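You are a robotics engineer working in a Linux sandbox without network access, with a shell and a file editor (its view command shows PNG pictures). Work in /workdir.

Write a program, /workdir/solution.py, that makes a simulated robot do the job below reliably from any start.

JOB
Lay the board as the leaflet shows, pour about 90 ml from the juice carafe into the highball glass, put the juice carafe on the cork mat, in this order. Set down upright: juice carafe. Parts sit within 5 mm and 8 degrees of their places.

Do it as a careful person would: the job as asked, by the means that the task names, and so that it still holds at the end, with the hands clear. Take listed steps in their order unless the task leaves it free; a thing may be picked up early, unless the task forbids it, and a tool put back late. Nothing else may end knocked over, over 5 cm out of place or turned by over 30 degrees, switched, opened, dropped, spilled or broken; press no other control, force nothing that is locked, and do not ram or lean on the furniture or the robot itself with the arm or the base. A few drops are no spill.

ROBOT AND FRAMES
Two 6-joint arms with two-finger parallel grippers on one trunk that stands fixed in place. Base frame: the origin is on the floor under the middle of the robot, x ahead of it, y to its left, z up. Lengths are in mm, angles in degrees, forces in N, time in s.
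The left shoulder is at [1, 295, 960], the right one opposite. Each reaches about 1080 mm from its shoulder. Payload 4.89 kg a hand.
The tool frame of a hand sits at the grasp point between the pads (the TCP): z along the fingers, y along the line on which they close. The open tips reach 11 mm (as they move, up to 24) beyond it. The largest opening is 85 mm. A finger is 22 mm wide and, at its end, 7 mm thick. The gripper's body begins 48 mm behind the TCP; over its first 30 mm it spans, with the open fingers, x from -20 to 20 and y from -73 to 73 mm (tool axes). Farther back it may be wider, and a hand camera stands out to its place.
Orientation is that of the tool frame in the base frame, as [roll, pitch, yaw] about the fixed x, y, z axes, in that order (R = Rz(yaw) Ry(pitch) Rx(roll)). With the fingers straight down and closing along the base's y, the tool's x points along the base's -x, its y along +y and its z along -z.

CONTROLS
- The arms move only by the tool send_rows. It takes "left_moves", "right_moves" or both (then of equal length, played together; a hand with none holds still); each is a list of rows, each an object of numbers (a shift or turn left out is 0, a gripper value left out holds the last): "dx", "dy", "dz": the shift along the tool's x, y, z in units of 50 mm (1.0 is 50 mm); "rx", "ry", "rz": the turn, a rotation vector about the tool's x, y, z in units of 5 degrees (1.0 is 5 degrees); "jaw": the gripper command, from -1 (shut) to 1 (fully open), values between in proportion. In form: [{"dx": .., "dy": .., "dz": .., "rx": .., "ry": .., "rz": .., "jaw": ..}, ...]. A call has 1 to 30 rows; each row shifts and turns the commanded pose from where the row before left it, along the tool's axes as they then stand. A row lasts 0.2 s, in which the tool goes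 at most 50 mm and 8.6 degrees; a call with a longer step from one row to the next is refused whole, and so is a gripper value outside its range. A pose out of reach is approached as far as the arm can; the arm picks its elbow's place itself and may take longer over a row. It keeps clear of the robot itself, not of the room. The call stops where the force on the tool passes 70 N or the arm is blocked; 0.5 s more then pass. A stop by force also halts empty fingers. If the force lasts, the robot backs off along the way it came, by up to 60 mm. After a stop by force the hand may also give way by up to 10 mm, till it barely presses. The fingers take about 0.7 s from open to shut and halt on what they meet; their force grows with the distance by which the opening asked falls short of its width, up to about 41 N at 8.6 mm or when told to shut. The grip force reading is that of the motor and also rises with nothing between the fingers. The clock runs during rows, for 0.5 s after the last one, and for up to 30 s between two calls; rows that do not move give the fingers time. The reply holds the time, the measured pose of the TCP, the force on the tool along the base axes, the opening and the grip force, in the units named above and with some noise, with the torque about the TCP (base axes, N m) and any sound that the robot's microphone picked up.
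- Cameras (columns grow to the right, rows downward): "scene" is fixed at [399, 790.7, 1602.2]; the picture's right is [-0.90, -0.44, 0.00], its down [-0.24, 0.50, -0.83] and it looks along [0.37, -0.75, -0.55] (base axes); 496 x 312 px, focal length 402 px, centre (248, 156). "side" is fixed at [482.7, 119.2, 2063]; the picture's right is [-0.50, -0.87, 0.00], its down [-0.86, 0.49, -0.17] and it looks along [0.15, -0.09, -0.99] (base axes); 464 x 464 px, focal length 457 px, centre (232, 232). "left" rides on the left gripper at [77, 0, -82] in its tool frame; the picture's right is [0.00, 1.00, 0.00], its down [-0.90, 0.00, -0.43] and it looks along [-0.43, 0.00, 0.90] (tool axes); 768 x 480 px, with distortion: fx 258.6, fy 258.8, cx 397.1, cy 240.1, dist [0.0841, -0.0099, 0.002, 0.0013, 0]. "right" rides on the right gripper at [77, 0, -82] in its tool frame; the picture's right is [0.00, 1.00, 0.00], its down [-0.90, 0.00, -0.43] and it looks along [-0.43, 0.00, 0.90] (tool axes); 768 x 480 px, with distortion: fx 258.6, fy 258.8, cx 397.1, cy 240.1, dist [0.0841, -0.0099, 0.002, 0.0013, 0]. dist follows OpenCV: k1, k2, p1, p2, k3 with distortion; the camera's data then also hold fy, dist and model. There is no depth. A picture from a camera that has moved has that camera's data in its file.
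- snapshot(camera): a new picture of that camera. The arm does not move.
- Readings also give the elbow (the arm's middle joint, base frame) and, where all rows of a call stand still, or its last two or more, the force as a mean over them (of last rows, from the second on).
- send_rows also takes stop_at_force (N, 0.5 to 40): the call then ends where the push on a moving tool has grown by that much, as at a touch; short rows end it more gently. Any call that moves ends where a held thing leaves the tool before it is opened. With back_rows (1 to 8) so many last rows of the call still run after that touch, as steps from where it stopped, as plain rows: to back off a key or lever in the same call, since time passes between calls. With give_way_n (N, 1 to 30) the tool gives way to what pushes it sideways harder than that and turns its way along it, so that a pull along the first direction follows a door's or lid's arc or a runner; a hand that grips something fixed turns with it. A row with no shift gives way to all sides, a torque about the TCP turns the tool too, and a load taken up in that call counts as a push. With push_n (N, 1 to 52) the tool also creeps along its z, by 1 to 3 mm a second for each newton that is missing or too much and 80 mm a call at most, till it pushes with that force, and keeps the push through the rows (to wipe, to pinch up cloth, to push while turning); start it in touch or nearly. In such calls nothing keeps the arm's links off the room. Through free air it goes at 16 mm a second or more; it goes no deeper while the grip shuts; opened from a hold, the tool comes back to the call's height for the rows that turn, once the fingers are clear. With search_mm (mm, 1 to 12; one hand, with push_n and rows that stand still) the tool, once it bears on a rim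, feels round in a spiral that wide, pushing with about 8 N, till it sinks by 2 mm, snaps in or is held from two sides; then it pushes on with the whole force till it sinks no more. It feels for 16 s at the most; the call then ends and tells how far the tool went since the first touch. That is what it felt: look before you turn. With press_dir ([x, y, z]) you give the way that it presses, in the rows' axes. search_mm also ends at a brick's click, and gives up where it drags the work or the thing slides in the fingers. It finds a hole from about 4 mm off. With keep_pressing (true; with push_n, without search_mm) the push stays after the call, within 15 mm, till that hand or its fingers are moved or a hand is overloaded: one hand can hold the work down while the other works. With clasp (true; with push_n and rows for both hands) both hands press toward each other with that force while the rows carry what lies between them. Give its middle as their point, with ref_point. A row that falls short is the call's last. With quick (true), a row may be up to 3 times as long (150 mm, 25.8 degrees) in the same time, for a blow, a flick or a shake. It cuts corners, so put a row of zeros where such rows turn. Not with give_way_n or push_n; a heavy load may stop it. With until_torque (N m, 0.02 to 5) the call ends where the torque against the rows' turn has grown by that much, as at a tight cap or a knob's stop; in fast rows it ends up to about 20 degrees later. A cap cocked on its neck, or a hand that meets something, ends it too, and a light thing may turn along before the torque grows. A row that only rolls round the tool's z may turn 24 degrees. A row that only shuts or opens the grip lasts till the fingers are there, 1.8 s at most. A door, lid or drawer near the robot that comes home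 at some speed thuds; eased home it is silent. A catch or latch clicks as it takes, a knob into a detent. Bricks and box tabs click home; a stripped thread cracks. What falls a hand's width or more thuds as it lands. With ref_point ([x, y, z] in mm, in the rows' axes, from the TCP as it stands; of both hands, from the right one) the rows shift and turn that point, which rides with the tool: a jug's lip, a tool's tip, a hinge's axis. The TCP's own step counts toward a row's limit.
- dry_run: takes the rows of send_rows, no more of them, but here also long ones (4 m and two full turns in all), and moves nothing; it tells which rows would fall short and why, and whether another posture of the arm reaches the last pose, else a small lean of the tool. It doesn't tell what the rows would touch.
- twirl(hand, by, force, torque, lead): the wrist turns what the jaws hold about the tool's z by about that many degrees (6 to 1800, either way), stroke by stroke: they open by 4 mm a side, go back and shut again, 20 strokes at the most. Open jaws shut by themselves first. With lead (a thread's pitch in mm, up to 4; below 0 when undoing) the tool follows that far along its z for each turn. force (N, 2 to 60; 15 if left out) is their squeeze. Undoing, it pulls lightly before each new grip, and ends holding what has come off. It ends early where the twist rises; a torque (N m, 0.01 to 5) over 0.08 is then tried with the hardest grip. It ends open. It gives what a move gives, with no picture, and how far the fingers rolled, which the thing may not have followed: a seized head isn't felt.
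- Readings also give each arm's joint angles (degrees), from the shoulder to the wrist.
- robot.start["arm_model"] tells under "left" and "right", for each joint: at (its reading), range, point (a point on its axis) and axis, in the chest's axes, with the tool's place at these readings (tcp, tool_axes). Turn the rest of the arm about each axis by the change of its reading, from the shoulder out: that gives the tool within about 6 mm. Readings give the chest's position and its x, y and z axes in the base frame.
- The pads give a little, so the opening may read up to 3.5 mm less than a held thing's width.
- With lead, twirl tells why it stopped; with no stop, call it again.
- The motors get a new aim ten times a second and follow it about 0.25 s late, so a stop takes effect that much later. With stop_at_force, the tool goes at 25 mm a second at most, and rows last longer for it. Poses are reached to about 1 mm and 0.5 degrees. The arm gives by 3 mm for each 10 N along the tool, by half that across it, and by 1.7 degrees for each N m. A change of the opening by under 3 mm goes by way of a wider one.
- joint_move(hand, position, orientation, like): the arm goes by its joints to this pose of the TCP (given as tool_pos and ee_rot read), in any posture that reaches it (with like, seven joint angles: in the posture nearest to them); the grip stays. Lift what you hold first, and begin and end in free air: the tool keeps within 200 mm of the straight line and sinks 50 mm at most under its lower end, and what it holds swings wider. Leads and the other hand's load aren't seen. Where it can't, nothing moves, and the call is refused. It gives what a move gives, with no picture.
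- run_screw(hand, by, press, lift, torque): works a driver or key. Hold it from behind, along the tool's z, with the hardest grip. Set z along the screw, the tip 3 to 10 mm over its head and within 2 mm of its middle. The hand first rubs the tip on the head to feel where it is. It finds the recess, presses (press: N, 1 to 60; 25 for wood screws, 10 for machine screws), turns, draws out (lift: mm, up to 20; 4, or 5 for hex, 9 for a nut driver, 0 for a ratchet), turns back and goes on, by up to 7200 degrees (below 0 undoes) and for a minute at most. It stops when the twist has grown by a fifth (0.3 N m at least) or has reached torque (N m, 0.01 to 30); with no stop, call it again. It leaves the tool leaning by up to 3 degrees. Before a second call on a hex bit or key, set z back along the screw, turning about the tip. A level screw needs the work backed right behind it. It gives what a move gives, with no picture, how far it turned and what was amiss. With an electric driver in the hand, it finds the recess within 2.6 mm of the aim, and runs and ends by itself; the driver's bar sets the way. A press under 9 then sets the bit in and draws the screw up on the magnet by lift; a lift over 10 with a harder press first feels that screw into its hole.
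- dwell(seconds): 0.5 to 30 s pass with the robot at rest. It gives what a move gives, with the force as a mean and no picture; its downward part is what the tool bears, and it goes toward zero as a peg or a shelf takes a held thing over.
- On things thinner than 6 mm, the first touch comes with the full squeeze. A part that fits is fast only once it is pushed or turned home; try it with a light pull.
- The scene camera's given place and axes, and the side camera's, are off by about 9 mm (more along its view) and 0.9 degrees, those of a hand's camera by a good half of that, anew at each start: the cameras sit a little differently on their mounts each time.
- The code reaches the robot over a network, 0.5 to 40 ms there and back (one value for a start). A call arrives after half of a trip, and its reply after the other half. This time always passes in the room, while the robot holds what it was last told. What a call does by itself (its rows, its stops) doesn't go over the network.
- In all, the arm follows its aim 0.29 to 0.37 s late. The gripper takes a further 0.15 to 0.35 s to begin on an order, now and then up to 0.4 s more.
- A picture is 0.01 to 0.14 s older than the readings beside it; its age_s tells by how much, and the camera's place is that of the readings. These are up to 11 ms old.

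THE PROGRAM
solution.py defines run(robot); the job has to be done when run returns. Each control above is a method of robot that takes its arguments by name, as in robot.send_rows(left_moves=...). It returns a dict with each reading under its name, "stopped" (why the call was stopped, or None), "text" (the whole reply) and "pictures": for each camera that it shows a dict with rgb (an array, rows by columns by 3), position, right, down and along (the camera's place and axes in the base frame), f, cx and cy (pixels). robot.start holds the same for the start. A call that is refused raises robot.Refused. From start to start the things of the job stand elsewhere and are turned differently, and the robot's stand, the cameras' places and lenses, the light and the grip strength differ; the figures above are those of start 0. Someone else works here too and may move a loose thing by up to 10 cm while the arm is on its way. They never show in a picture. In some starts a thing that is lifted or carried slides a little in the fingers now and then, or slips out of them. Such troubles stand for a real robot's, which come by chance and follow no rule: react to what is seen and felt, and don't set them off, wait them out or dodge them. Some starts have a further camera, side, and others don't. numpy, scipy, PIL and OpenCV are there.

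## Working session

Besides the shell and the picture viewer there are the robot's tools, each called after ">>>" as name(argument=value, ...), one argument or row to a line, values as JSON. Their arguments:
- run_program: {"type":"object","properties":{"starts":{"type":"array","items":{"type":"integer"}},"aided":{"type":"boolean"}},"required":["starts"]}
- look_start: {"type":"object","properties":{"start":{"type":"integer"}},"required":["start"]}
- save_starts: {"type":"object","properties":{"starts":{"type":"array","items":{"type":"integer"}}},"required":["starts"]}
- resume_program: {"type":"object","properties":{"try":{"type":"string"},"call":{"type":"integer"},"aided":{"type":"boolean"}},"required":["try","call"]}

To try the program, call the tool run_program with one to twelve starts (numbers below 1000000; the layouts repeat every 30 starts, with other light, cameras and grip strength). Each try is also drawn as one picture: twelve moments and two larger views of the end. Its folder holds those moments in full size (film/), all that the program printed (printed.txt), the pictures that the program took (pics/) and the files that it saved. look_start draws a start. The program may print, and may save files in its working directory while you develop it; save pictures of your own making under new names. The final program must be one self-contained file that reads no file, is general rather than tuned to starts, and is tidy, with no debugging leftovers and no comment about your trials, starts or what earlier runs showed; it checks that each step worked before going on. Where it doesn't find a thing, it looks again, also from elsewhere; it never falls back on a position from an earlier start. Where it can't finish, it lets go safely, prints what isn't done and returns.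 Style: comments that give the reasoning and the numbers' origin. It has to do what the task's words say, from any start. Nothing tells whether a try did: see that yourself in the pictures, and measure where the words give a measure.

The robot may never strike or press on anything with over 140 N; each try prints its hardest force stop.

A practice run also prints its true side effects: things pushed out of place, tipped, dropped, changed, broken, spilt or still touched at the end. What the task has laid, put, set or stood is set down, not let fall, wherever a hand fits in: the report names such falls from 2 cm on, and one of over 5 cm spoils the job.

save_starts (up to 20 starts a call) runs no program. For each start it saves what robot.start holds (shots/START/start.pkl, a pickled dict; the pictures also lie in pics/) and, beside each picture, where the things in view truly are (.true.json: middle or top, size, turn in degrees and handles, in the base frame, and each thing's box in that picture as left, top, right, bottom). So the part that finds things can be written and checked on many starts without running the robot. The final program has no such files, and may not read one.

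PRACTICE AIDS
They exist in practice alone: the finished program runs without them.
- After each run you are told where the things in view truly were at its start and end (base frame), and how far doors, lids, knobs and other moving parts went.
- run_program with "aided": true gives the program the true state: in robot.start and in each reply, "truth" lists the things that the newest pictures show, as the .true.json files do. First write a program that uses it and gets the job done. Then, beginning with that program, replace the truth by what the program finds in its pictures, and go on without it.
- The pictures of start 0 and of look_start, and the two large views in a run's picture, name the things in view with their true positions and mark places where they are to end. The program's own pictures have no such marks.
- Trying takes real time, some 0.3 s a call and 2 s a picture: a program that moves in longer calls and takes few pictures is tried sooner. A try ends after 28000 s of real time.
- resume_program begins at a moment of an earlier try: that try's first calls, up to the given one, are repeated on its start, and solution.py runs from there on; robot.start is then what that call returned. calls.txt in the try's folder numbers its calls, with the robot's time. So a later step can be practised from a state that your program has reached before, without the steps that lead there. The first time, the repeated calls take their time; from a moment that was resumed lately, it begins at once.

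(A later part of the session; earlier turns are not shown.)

View /workdir/v/show.png

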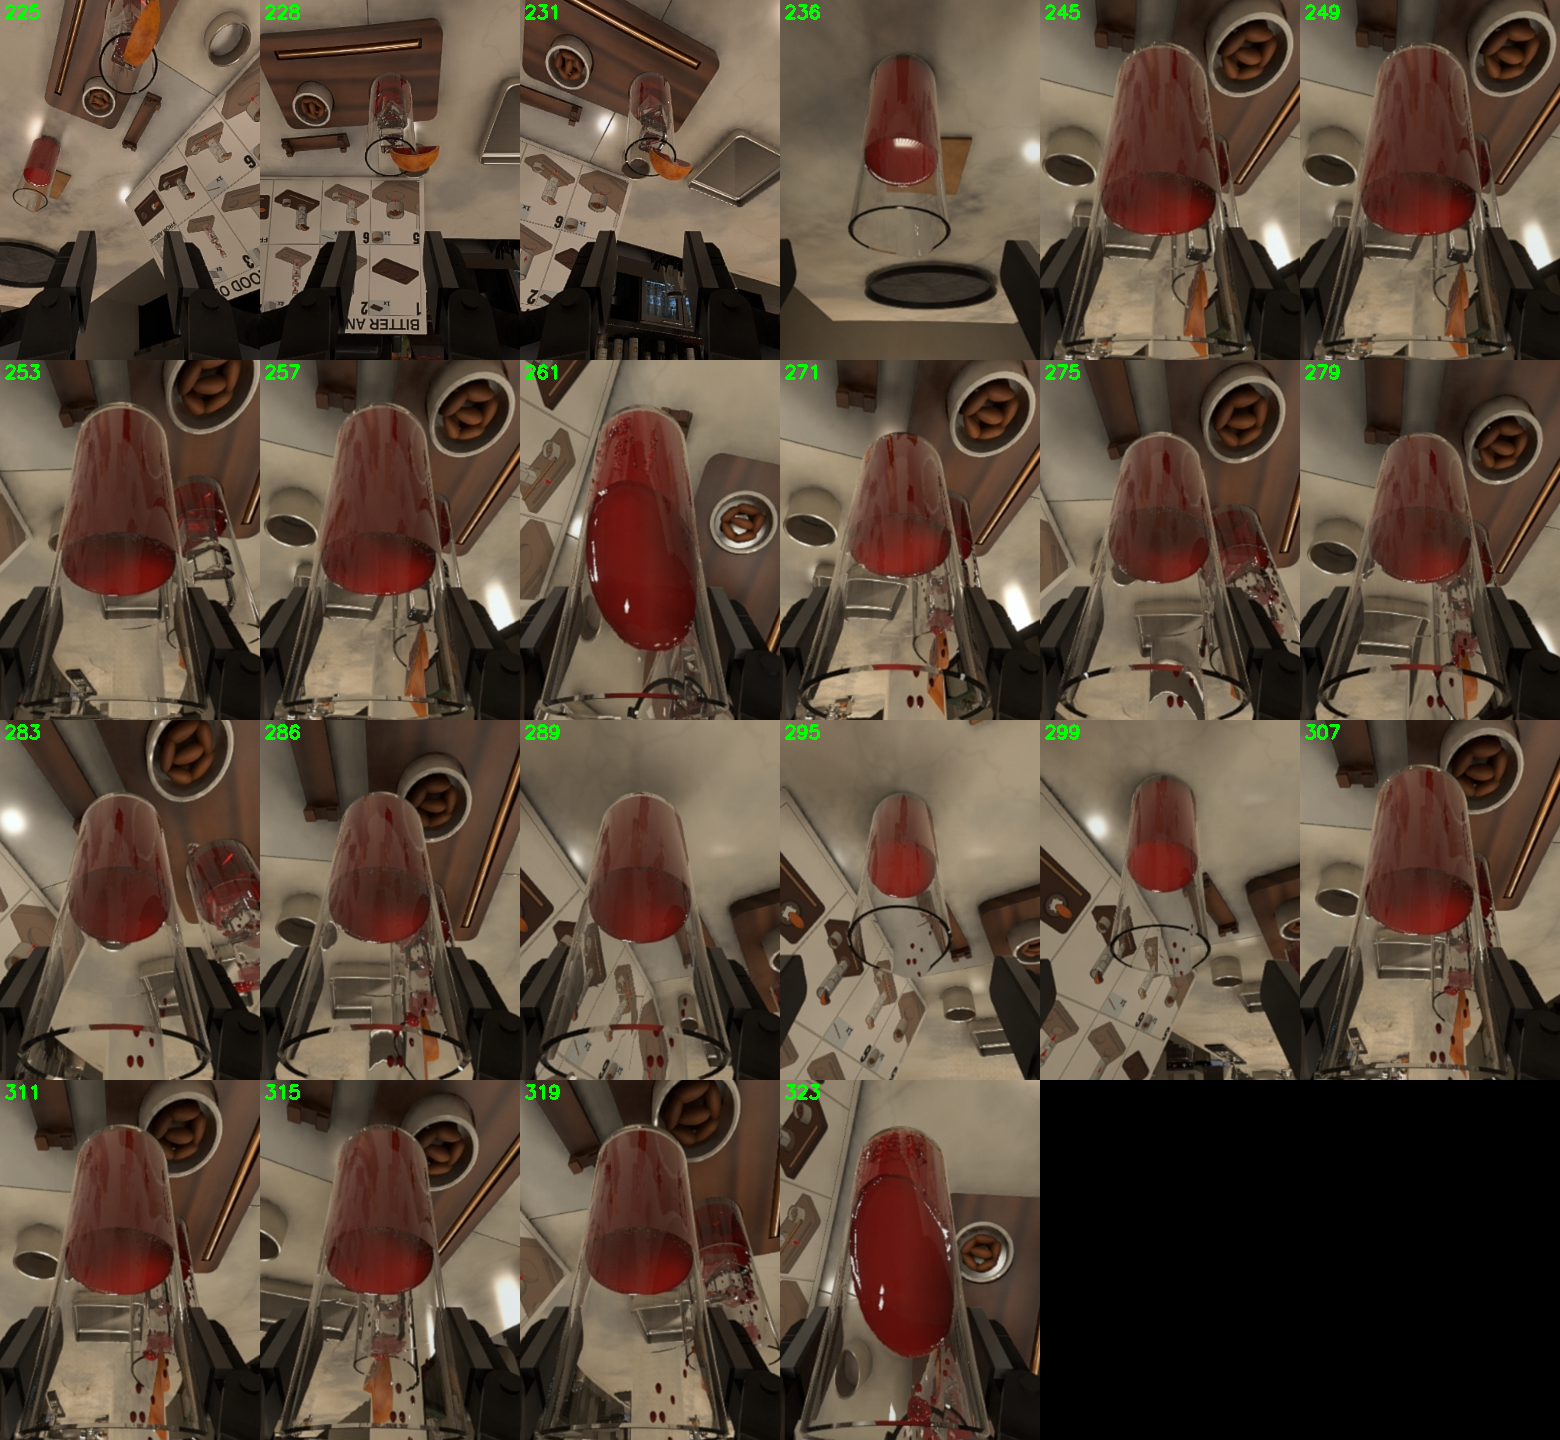

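```bash
cd /workdir; cat > /tmp/p.py <<'E'
import sys,glob,json,cv2,numpy as np
d=sorted(glob.glob('/workdir/runs/*_start'+sys.argv[1]))[-1]; F=[f for f in sorted(glob.glob(d+'/pics/*.png')) if '/000_' not in f]
C=[int(l.split()[0]) for l in open(d+'/calls.txt') if 'snapshot' in l]
sel=[(n,f) for n,f in zip(C,F) if int(sys.argv[2])<=n<=int(sys.argv[3])][::int(sys.argv[4])]; ims=[]
for n,f in sel:
    im=cv2.resize(cv2.imread(f)[40:460,260:540],None,fx=.55,fy=.55,interpolation=cv2.INTER_AREA); cv2.putText(im,str(n),(4,18),0,.6,(0,255,0),2); ims.append(im)
k=9
while len(ims)%k: ims.append(0*ims[0])
cv2.imwrite('/workdir/v/show.png',np.vstack([np.hstack(ims[i:i+k]) for i in range(0,len(ims),k)]))
E
python3 /tmp/p.py 351 323 520 1
```

```text
(no output)
```

View /workdir/v/show.png

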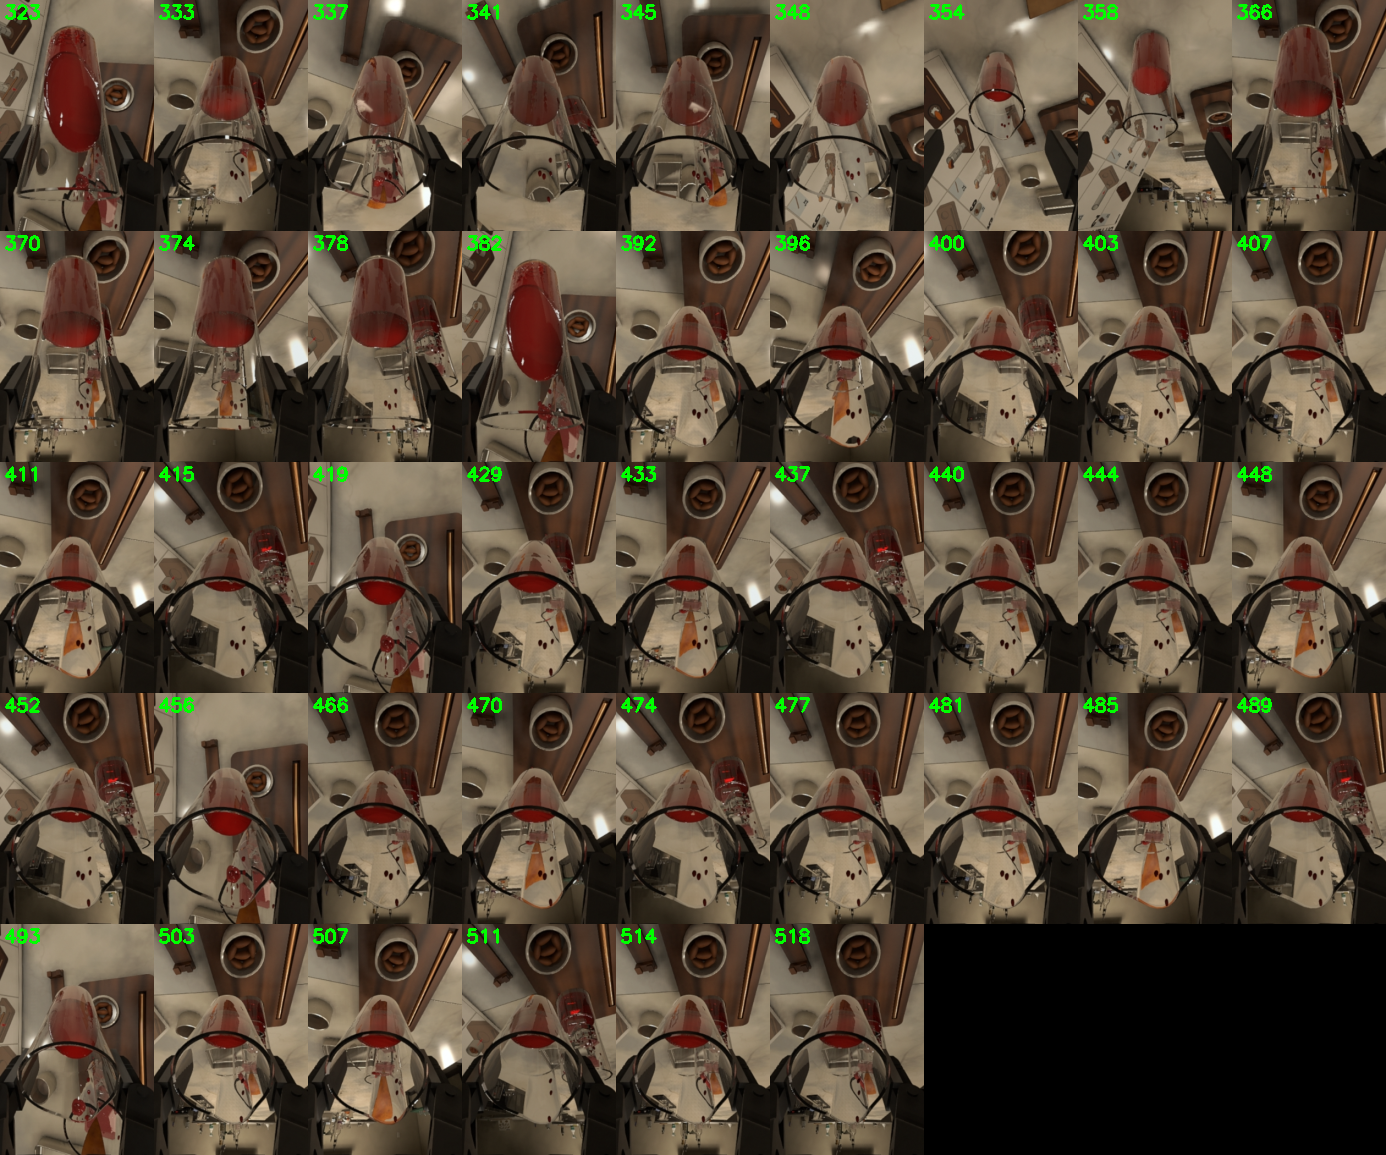

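```bash
cd /workdir; ls; wc -l dev/parts/*; cat dev/parts/8_job*
```

```text
__pycache__
dev
pics
runs
shots
solution.py
start0
v
   224 dev/parts/1_geometry.py
    92 dev/parts/2_things.py
   291 dev/parts/3_cameras.py
   358 dev/parts/4_finding.py
   237 dev/parts/5_motion.py
   221 dev/parts/6_eyes.py
   247 dev/parts/7_planning.py
   529 dev/parts/8_job.py
  2199 total


# ---------------------------------------------------------------- the job

STEPS = {                        # in their order: the thing that is handled, and what is asked
    "glass": ("glass", "the highball glass into its recess"),
    "ice": ("cube", "the ice cubes into the glass"),
    "wedge": ("wedge", "the orange wedge onto the rim"),
    "ramekin": ("ramekin", "the ramekin into its recess"),
    "straw": ("straw", "the straw into the groove"),
    "juice": ("carafe", "90 ml of juice into the glass"),
    "carafe": ("carafe", "the carafe onto the cork mat"),
}
PATIENCE = 14                    # parts of a step, failed or not, that one thing may take

LIP_SHORT, LIP_OVER = 19.0, 14.0     # the lip pours from here, short of the glass's axis and over its rim
# The carafe's tilt against the level of the juice that stays in it.
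TILTS, LEVELS = (79.6, 74.6, 69.6, 58.6), (28.0, 45.0, 61.0, 92.0)
ML_PER_MM = np.pi * CARAFE_BORE ** 2 / 1000


def mouth_of(glass, yaw):
    """The frame in the middle of the glass's rim; its x is the way the juice is to go."""
    return placed(*glass.pose[:3, 3] + ROUND["glass"][1] * UP, yaw)


def pouring(mouth, tilt):
    """The carafe's pose at a tilt.

    Till the juice nears the lip, the carafe keeps higher and farther back, clear of the glass."""
    early = max(56.0 - tilt, 0.0)
    lip = shift(-LIP_SHORT - early ** 2 / 55, 0, LIP_OVER + min(1.2 * early, 40.0))
    return mouth @ lip @ turn("y", tilt) @ shift(-SPOUT, 0, -ROUND["carafe"][1])


def cost_of(plans):
    return min((plan.cost for plan in plans if plan), default=np.inf)


class Job:
    def __init__(self, robot):
        self.arms = Arms(robot)
        self.room = Room(self.arms)
        self.eyes = Eyes(self.room)
        self.planner = Planner(self.room)
        self.setbacks = (Failed, robot.Refused)
        self.taken, self.foreseen, self.cup_moved, self.ice_fell = {}, set(), False, False
        self.full_level, self.poured, self.extra_tilt = None, 0.0, 0.0

    # ---- where things belong

    def places(self, kind):
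        """What the thing goes on, and the poses there that are equally right."""
        around = [turn("z", yaw) for yaw in range(0, 360, 180 if kind in ("wedge", "straw") else 15)]
        base = self.room.the({"cube": "glass", "wedge": "glass", "carafe": "mat"}.get(kind, "board"))
        if kind == "wedge":
            place = on_rim(base, yaw_of(self.room.the("board").pose) + 180)
        else:
            # The fingers do not fit into the glass: a cube is let go 10 mm into its mouth.
            place = base.pose @ shift(*{"glass": (*GLASS_SEAT, SEAT), "ramekin": (*RAMEKIN_SEAT, SEAT),
                                        "straw": (*GROOVE, SEAT + STRAW_R), "carafe": (0, 0, MAT[2]),
                                        "cube": (0, 0, ROUND["glass"][1] - 10)}[kind])
        return base, [place @ each for each in around]

    def in_place(self, thing):
        pose, place = thing.pose, self.places(thing.kind)[1][0]
        askew = abs(wrapped(yaw_of(pose) - yaw_of(place), 180)) * (thing.kind not in ROUND)
        return thing.in_hand is None and length(pose[:3, 3] - place[:3, 3]) < 4.0 and askew < 6.0

    def done(self, step):
        if step == "ice":
            return self.eyes.expected["cube"] == 0
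        if step == "juice":
            return self.poured > POUR_ML - 7
        try:
            return self.in_place(self.room.the(step))
        except Failed:
            return False

    def destination(self, thing):
        if thing.in_hand is None and posture(thing.kind, thing.pose) == "lying wedge":
            return self.to_other_hand(thing)
        if thing.kind == "carafe" and not self.done("juice"):
            return self.over_glass(thing)
        base, goals = self.places(thing.kind)
        return self.planner.onto(thing, goals, [base])

    # ---- taking and letting go

    def grip(self, hand):
        """The hand's grip as it is now, after whatever slides were seen."""
        return self.taken[hand]._replace(pose=np.linalg.inv(self.room.held[hand].in_hand))

    def has_swung(self, hand):
        return length(turn_of(self.room.held[hand].in_hand @ self.taken[hand].pose)) > 1.0

    def holding(self, hand, hold):
        opening = self.arms.opening(hand)
        return max(hold.width - 3.5, hold.squeeze + 0.8) < opening < hold.width + 2.1

    def check_load(self, hand):
        """Take a picture, and see from it how the load sits: it may have slid in the fingers."""
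        view, kind = self.eyes.snap(hand), self.room.held[hand].kind
        if not self.holding(hand, self.taken[hand].hold):
            raise Failed(f"the {kind} left the fingers")
        # A cube has room to spare in the glass's mouth; the straw cannot slide and still be held.
        pivot = self.taken[hand].hold.height * UP
        if kind not in ("cube", "straw") and not self.eyes.sees_load(hand, view, pivot):
            print(f"The {kind} does not show well in the fingers.")
        return view

    def take(self, hand, thing, grip, tool):
        """Feel the way in to the tool's pose and shut the fingers; back out if either fails."""
        arms = self.arms
        if arms.feel(hand, tool, 5.0, 3.0) and length(between(arms.pose(hand), tool)[:3, 3]) > 2.5:
            why = f"the fingers met something on their way round the {thing.kind}"
        else:
            arms.jaws(hand, grip.hold.squeeze)
            arms.rest(hand, 1)
            if self.holding(hand, grip.hold):
                self.room.held[hand], self.taken[hand], self.extra_tilt = thing, grip, 0.0
                thing.in_hand = np.linalg.inv(grip.pose)
                return
            why = f"the fingers shut to {arms.opening(hand):.0f} mm, which is not the {thing.kind}"
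            arms.jaws(hand, grip.hold.before)
        arms.move(hand, [backed(tool)], GENTLE)
        raise Failed(why)

    def let_go(self, hand, back=STAND_OFF):
        thing, self.room.held[hand] = self.room.held[hand], None
        thing.pose, thing.in_hand = self.arms.pose(hand) @ thing.in_hand, None
        self.arms.jaws(hand, self.taken[hand].hold.after)
        self.arms.move(hand, [backed(self.arms.aim[hand], back)], GENTLE)

    def pick(self, thing, plan):
        arms, room, eyes, hand, hold = self.arms, self.room, self.eyes, plan.hand, plan.grip.hold
        room.park(other(hand))
        arms.jaws(hand, hold.before)
        room.go(hand, backed(thing.pose @ plan.symmetry @ plan.grip.pose))
        eyes.confirm(thing, hand, [eyes.snap(hand)])
        tool = thing.pose @ plan.symmetry @ plan.grip.pose
        if self.planner.reaching(hand, thing, thing.pose, tool, hold)[0] == np.inf:
            raise Failed(f"the {thing.kind} lies otherwise than the grip was chosen for")
        arms.move(hand, [backed(tool, STAND_OFF - 10)], GENTLE)
        try:
            self.take(hand, thing, plan.grip, tool)
        except Failed:
            eyes.search(thing, hand)
            raise
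        arms.move(hand, [raised(arms.aim[hand], hold.lift)], (7.0, 3.0))

    def choose(self, hand, destination):
        """The goal of the destination that suits the hand best, with the grip that it has."""
        thing, grip, here = self.room.held[hand], self.grip(hand), self.arms.aim[hand]
        options = [(cost + steps_between(here, goal @ grip.pose, QUICK) / 80, goal)
                   for cost, goal in destination(hand, grip)]
        for _, goal in cheapest(options, 8):
            if self.room.route(hand, here, raised(goal @ grip.pose, grip.hold.lift), grip.hold.width, thing):
                return goal
        return None

    def carry_over(self, hand, goal):
        self.room.go(hand, raised(goal @ self.grip(hand).pose, self.taken[hand].hold.lift))
        return self.check_load(hand)

    def set_aside(self, hand, spot=None):
        """Stand what the hand holds on the bare counter; failing that, lay it there as it hangs."""
        arms, thing, hold = self.arms, self.room.held[hand], self.taken[hand].hold
        if spot is None:
            hanging = spin(turn_of(arms.aim[hand] @ thing.in_hand))
            proper = turn("x", -WEDGE_LYING * (hold is HOLDS["lying wedge"]))
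            for attitude in (proper, hanging):
                spots = self.planner.free_spots(thing, attitude, arms.aim[hand][:2, 3], 5)
                if spot is None and spots:
                    spot = self.choose(hand, self.planner.onto(thing, spots))
        if spot is None:
            raise Failed(f"there is no free spot for the {thing.kind}")
        self.carry_over(hand, spot)
        tool = spot @ self.grip(hand).pose
        arms.move(hand, [raised(tool, min(hold.lift, 20))], GENTLE)
        arms.feel(hand, raised(tool, -12))
        self.let_go(hand)
        thing.pose = spot
        self.eyes.confirm(thing, hand, [self.eyes.snap(hand)])

    def lower(self, hand, goal):
        """Lower the load onto its place; if it lands on an edge, try a little to each side."""
        arms, thing = self.arms, self.room.held[hand]
        # How far over its place a thing can first touch, and how high it may be let go: with the
        # straw the fingertips meet the board first, and with a wedge that has rolled, the rim.
        edge, slack = {"wedge": (NOTCH, 10.0), "cube": (10.0, 3.0), "straw": (10.0, 14.0),
                       "carafe": (6.0, 8.0)}.get(thing.kind, (BOARD[2] - SEAT, 4.0))
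        sides = ([(x, 0, 0) for x in (2.5, -2.5, 5, -5)] if thing.kind == "wedge"
                 else [*ring(2.2, 0, 6), *ring(4.4, 0, 10)])
        for aside in [(0, 0, 0), *sides]:
            tool = goal @ shift(*aside) @ self.grip(hand).pose
            arms.move(hand, [raised(tool, edge + 12)], GENTLE)
            touched = arms.feel(hand, raised(tool, 0 if thing.kind == "cube" else -12))
            self.check_load(hand)
            height = (arms.pose(hand) @ thing.in_hand)[2, 3] - goal[2, 3]
            if height < slack and (touched or thing.kind == "cube"):
                return
            arms.move(hand, [raised(tool, edge + 12)], GENTLE)
            if not touched:
                break
        arms.move(hand, [raised(tool, self.taken[hand].hold.lift)], GENTLE)
        self.set_aside(hand)        # to be seen and taken afresh
        raise Failed(f"the {thing.kind} ended {height:.0f} mm over its place")

    def put(self, hand):
        """Set what the hand holds on its place, and see that it is there."""
        room, eyes, thing = self.room, self.eyes, self.room.held[hand]
        base, goal = self.places(thing.kind)[0], self.choose(hand, self.destination(thing))
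        if goal is None:
            return self.set_aside(hand)
        on_base = between(base.pose, goal)
        eyes.confirm(base, hand, [self.carry_over(hand, goal)])
        if not self.planner.onto(thing, [base.pose @ on_base], [base])(hand, self.grip(hand)):
            raise Failed(f"the {thing.kind} has shifted in the fingers")
        self.lower(hand, base.pose @ on_base)
        self.let_go(hand)
        thing.pose = base.pose @ on_base
        if thing.kind == "cube":    # it was let go inside the mouth, and cannot jam in the glass
            room.things.remove(thing)
            eyes.expected["cube"] -= 1
        eyes.confirm(base if thing.kind == "cube" else thing, hand, [eyes.snap(hand)])

    # ---- a wedge that lies on its side

    def to_other_hand(self, thing):
        """The destination that holds a lying wedge up for the other hand to take by its peel."""
        def destination(hand, grip):
            inward = -np.sign(self.arms.base[hand][1])
            tools = [placed(x, -inward * y, COUNTER + z, inward * yaw) @ leaning((lean, 0), 0)
                     for x, y, z, yaw, lean in product((480, 580), (-40, 40), (200,), (70, 90), (40, 55))]
            costs = self.planner.in_and_out(hand, tools, grip.hold.after, 0, (), self.room.besides(thing))
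            goals = [tool @ np.linalg.inv(grip.pose) for tool in tools]
            takers = self.takers(other(hand), thing)
            costs += [self.receiving(other(hand), takers, goal, tool)[0] for goal, tool in zip(goals, tools)]
            return [(cost, raised(goal, -grip.hold.lift)) for cost, goal in zip(costs, goals) if cost < np.inf]
        return destination

    def takers(self, hand, thing):
        """The grips by the peel with which this hand can seat the wedge, each with that cost."""
        base, goals = self.places("wedge")
        onto = self.planner.onto(thing, goals, [base])
        return [Grip(grip.hold, symmetry @ grip.pose, grip.cost + cost) for grip in grips_of("wedge")
                for cost, _ in cheapest(onto(hand, grip), 1) for symmetry, _ in symmetries("wedge")]

    def receiving(self, hand, grips, wedge, giver):
        """The cost and the grip with which the hand best takes the wedge from the giving tool."""
        if not grips:
            return np.inf, None
        tools = [wedge @ grip.pose for grip in grips]
        opening = HOLDS["wedge"].before
        gaps = self.room.gap_between_arms(hand, tools, opening, giver, HOLDS["lying wedge"].after)
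        costs = self.planner.in_and_out(hand, tools, opening, 0, (), self.room.besides(self.room.the("wedge")))
        costs = np.where(gaps > 3, costs + [grip.cost for grip in grips], np.inf)
        return costs.min(), grips[costs.argmin()]

    def hand_over(self, giver):
        arms, room, taker, thing = self.arms, self.room, other(giver), self.room.held[giver]
        room.park(taker)
        goal = self.choose(giver, self.to_other_hand(thing))
        if goal is None:
            return self.set_aside(giver)
        self.carry_over(giver, goal)
        wedge = arms.pose(giver) @ thing.in_hand
        cost, grip = self.receiving(taker, self.takers(taker, thing), wedge, arms.aim[giver])
        if cost == np.inf:
            raise Failed("the wedge has shifted out of the other hand's reach")
        tool = wedge @ grip.pose
        arms.jaws(taker, grip.hold.before)
        room.go(taker, backed(tool))
        arms.move(taker, [backed(tool, 30)], GENTLE)
        self.take(taker, thing, grip, tool)
        room.held[giver] = None
        arms.jaws(giver, 76)
        for hand in (giver, taker):
            arms.move(hand, [backed(arms.aim[hand], 50)], GENTLE)
        room.park(giver)

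    # ---- pouring

    def over_glass(self, thing):
        """The destination that stands the carafe beside the glass, where it can tip to pour."""
        glass, away = self.room.the("glass"), yaw_of(self.room.the("board").pose) + 180
        # The carafe keeps 70 degrees or more from the wedge's side of the rim.
        mouths = [mouth_of(glass, away + off) for off in range(-110, 111, 10)]
        mat, on_mat = self.places("carafe")

        def destination(hand, grip):
            # The hand leans back from the spout; its camera then sees the juice from under the rim.
            if grip.pose[0, 2] < 0.2 or grip.pose[0, 0] > 0:
                return []
            load = Thing("carafe", thing.pose, np.linalg.inv(grip.pose))
            costs = np.max([self.room.crowding(hand, [pouring(mouth, tilt) @ grip.pose for mouth in mouths],
                                               grip.hold.width, load, [glass], self.room.besides(thing))
                            for tilt in (0, 25, 50, 65, 80)], 0)
            onward = min([TIGHT] + [cost for cost, _ in self.planner.onto(thing, on_mat, [mat])(hand, grip)])
            return [(cost + onward, raised(pouring(mouth, 0), -grip.hold.lift))
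                    for cost, mouth in zip(costs, mouths) if cost < np.inf]
        return destination

    def gauge(self, hand, mouth):
        """Hold the carafe plumb, and tell from its level how much has been poured.

        Glare or the red glass behind it can spoil a reading, so it is read from three sides."""
        arms, carafe, levels = self.arms, self.room.held[hand], []
        for yaw in (0, 18, -18, 0, 36, -36, 0):
            tool = pouring(mouth, 0) @ turn("z", yaw) @ self.grip(hand).pose
            free = yaw == 0 or self.room.crowding(hand, tool, arms.opening(hand), carafe)[0] < 0.6
            if free and len(levels) < 3:
                arms.move(hand, [tool], GENTLE, upright=True)
                arms.rest(hand, 4)
                view = self.check_load(hand).of_load()
                pose = arms.pose(hand) @ carafe.in_hand
                if pose[2, 2] > cos(2.0):       # else the picture only showed that it has swung
                    levels += filter(None, [juice_level(pose, view)])
        if not levels:
            raise Failed("the level of the juice does not show")
        self.full_level = self.full_level or np.median(levels)
        self.poured = (self.full_level - np.median(levels)) * ML_PER_MM

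    def tilt_for(self, poured):
        return np.interp(self.full_level - poured / ML_PER_MM, LEVELS, TILTS)

    def tip(self, hand, mouth, first, second, step):
        """Tip the carafe about its lip from one tilt to another, by so many degrees a row."""
        def tools(tilts):
            return [pouring(mouth, tilt) @ self.grip(hand).pose for tilt in tilts]

        self.arms.move(hand, tools([first]), GENTLE, upright=first == 0)
        tilts = np.linspace(first, second, int(abs(second - first) / step) + 2)[1:]
        why = self.arms.follow(hand, tools(tilts))
        if why:
            self.arms.move(hand, tools((40, 20, 0)), GENTLE)
            raise Failed(f"the pour was stopped: {why}")

    def pour(self, hand):
        """Tip the carafe until no more than the juice that is to stay can stay in it."""
        glass = self.room.the("glass")
        goal = self.choose(hand, self.over_glass(self.room.held[hand]))
        if goal is not None:        # the carafe hides the glass, but not the board that holds it
            self.eyes.confirm(self.room.the("board"), hand, [self.carry_over(hand, goal)])
        # A carafe that has swung, or slid till it hangs by its rim, is set down and taken afresh.
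        by_rim = self.grip(hand).pose[2, 3] > ROUND["carafe"][1] - 14
        if goal is None or by_rim or self.has_swung(hand):
            return self.set_aside(hand)
        mouth = mouth_of(glass, yaw_of(goal))
        self.gauge(hand, mouth)
        if not self.done("juice"):
            dry = self.tilt_for(self.poured) - 6.5      # up to here none runs out
            self.tip(hand, mouth, 0, dry, 3.0)
            self.check_load(hand)
            # A swing is seen only to 3 degrees, and what is poured too much cannot be taken back.
            last = self.tilt_for(POUR_ML) + (-3.0 if self.has_swung(hand) else self.extra_tilt)
            self.tip(hand, mouth, dry, last, 0.45)
            self.arms.rest(hand, 15)
            self.tip(hand, mouth, last, 0, 3.0)
            self.gauge(hand, mouth)
            self.extra_tilt += min(self.tilt_for(POUR_ML) - self.tilt_for(self.poured), 2.0)
        print(f"Poured {self.poured:.0f} ml.")

    # ---- the steps in their order

    def relay(self, thing, plan):
        self.pick(thing, plan)
        self.set_aside(plan.hand, plan.goal)

    def poke(self, ways):
        """Feel along the cheapest of the ways with shut fingers; say whether anything stopped them."""
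        if not ways:
            return False
        _, hand, *tools = cheapest(ways, 1)[0]
        self.room.park(other(hand))
        self.arms.jaws(hand, 0)
        self.room.go(hand, backed(tools[0]))
        stopped = any(self.arms.feel(hand, tool, 4.0, 3.0) for tool in tools)
        self.arms.move(hand, [backed(self.arms.aim[hand])], GENTLE)
        return stopped

    def make_way(self, thing, kinds, hindrance):
        """Move a neighbour of the thing or its place, if that lowers a cost enough; say if so."""
        room, now = self.room, hindrance()
        ends = np.vstack([thing.surface(), apply(self.places(thing.kind)[1][0], SURFACE[thing.kind])])
        for neighbour in room.besides(thing) if now > TIGHT else []:
            if neighbour.kind not in kinds or neighbour.distance(ends).min() > 120:
                continue
            if self.cup_moved if neighbour.kind == "cup" else self.in_place(neighbour):
                continue
            room.things.remove(neighbour)
            hinders = hindrance() + 1.0 < now
            room.things.append(neighbour)
            aside = hinders and self.planner.out_of_the_way(neighbour, hindrance)
            if cost_of([aside]) + 0.5 < now:
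                self.pick(neighbour, aside)
                self.cup_moved |= neighbour.kind == "cup"
                self.set_aside(aside.hand, aside.goal)
                return True
        return False

    def fetch_forward(self, thing):
        """Free a thing or move it to a better spot now, if the garnished glass would box it in."""
        room, planner, glass = self.room, self.planner, self.room.the("glass")
        self.make_way(thing, ["cup"], lambda: cost_of(planner.takes(thing, thing.pose)))
        now, glass.pose = glass.pose, self.places("glass")[1][0]
        garnish = [Thing("wedge", self.places("wedge")[1][0])] * (thing.kind not in ("cube", "wedge"))
        room.things += garnish
        later = cost_of(planner.takes(thing, thing.pose))
        spots = later > TIGHT and planner.waiting_spots(thing, self.destination(thing))
        room.things, glass.pose = [each for each in room.things if each not in garnish], now
        plan = spots and planner.halfway(thing, spots)
        if cost_of([plan]) + 1.0 < later:
            self.relay(thing, plan)

    def fetch(self, kind):
        """Pick up a thing of that kind; if no grip takes it to its place, first make that possible."""
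        planner = self.planner
        for thing in sorted(self.room.all(kind), key=lambda thing: length(thing.pose[:2, 3])):
            destination = self.destination(thing)
            plan = planner.direct(thing, thing.pose, destination)
            if cost_of([plan]) < TIGHT:
                return self.pick(thing, plan)

        def taking():
            return cost_of(planner.takes(thing, thing.pose))

        def whole_way():
            return cost_of([planner.direct(thing, thing.pose, destination)])

        if self.make_way(thing, HOLDS, taking) or self.make_way(thing, HOLDS, whole_way):
            return None
        spots = taking() < np.inf and planner.waiting_spots(thing, destination)
        halfway = spots and planner.halfway(thing, spots)
        if cost_of([halfway]) + 1.5 < cost_of([plan]):
            return self.relay(thing, halfway)
        if plan is None:
            if kind not in ROUND:
                self.poke(planner.nudges(thing))
            self.eyes.search(thing)
            raise Failed(f"no grip took the {kind} from where it lay")
        return self.pick(thing, plan)

    def advance(self, step):
        """Do the next part of a step."""
        kind = STEPS[step][0]
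        for hand, load in self.room.held.items():
            if load and load.kind != kind:
                return self.set_aside(hand)
            if load and self.taken[hand].hold is HOLDS["lying wedge"]:
                return self.hand_over(hand)
            if load:
                return self.pour(hand) if step == "juice" else self.put(hand)
        for thing in list(self.room.things) if step == "glass" else []:
            if thing.kind in ("cube", "wedge", "ramekin", "straw", "carafe") and thing not in self.foreseen:
                self.fetch_forward(thing)
                self.foreseen.add(thing)
        return self.fetch(kind)

    def feel_for_ice(self):
        """The cubes stand on one another in the glass, so all are in if the topmost can be felt."""
        glass = self.room.the("glass")
        into_top = apply(glass.pose, (GLASS_FLOOR + CUBES * CUBE - 8) * UP)
        if self.poke(self.planner.probes(into_top, glass)):
            self.eyes.expected["cube"] = 0
        self.ice_fell = False

    def catch_up(self):
        """Notice a load that has slipped out, and find whatever is missing."""
        for hand, load in self.room.held.items():
            if load and not self.holding(hand, self.taken[hand].hold):
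                self.let_go(hand, back=0)
                load.pose = placed(*load.pose[:2, 3], COUNTER)
                self.ice_fell |= load.kind == "cube"
                self.eyes.search(load, hand)
        if self.ice_fell and self.eyes.missing() == ["cube"]:       # it may have fallen into the glass
            if self.room.all("cube"):
                return
            self.feel_for_ice()
        if self.eyes.missing():
            for hand in filter(self.room.held.get, HANDS):
                self.set_aside(hand)
            self.eyes.survey()

    def work(self):
        """Go on with the first step that is not done, until all are or one has taken too long."""
        tries, step, reviewed = Counter(), "glass", set()
        while tries[step] < PATIENCE * (2 if step in ("ice", "juice") else 1):
            tries[step] += 1
            try:
                self.catch_up()
                step = next((step for step in STEPS if not self.done(step)), None)
                # The laid board is looked over once before the pour and once at the end.
                if step in ("juice", None) and step not in reviewed:
                    reviewed.add(step)
                    self.eyes.review(self.room.the("glass"))
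                elif step:
                    self.advance(step)
                else:
                    return
            except self.setbacks as why:
                print(f"Once more: {why}.")
                self.arms.rest(HANDS[0], 4)
            except Lost as why:
                print(f"Giving up: {why}.")
                return

    def finish(self):
        """Set down what is still held, clear the hands away, and say what is left undone."""
        for hand in sorted(HANDS, key=lambda hand: not self.room.held[hand]):
            with suppress(*self.setbacks):
                if self.room.held[hand]:
                    self.set_aside(hand)
            with suppress(*self.setbacks):
                if self.room.held[hand]:        # no way to a free spot: onto what is under it
                    self.arms.feel(hand, raised(self.arms.aim[hand], -250), step=4.0)
                    self.let_go(hand)
                self.room.park(hand)
        undone = [text for step, (_, text) in STEPS.items() if not self.done(step)]
        print("Not done: " + "; ".join(undone) + "." if undone else "All steps are done.")


def run(robot):
    job = Job(robot)
    try:
        job.work()
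    finally:
        job.finish()
```

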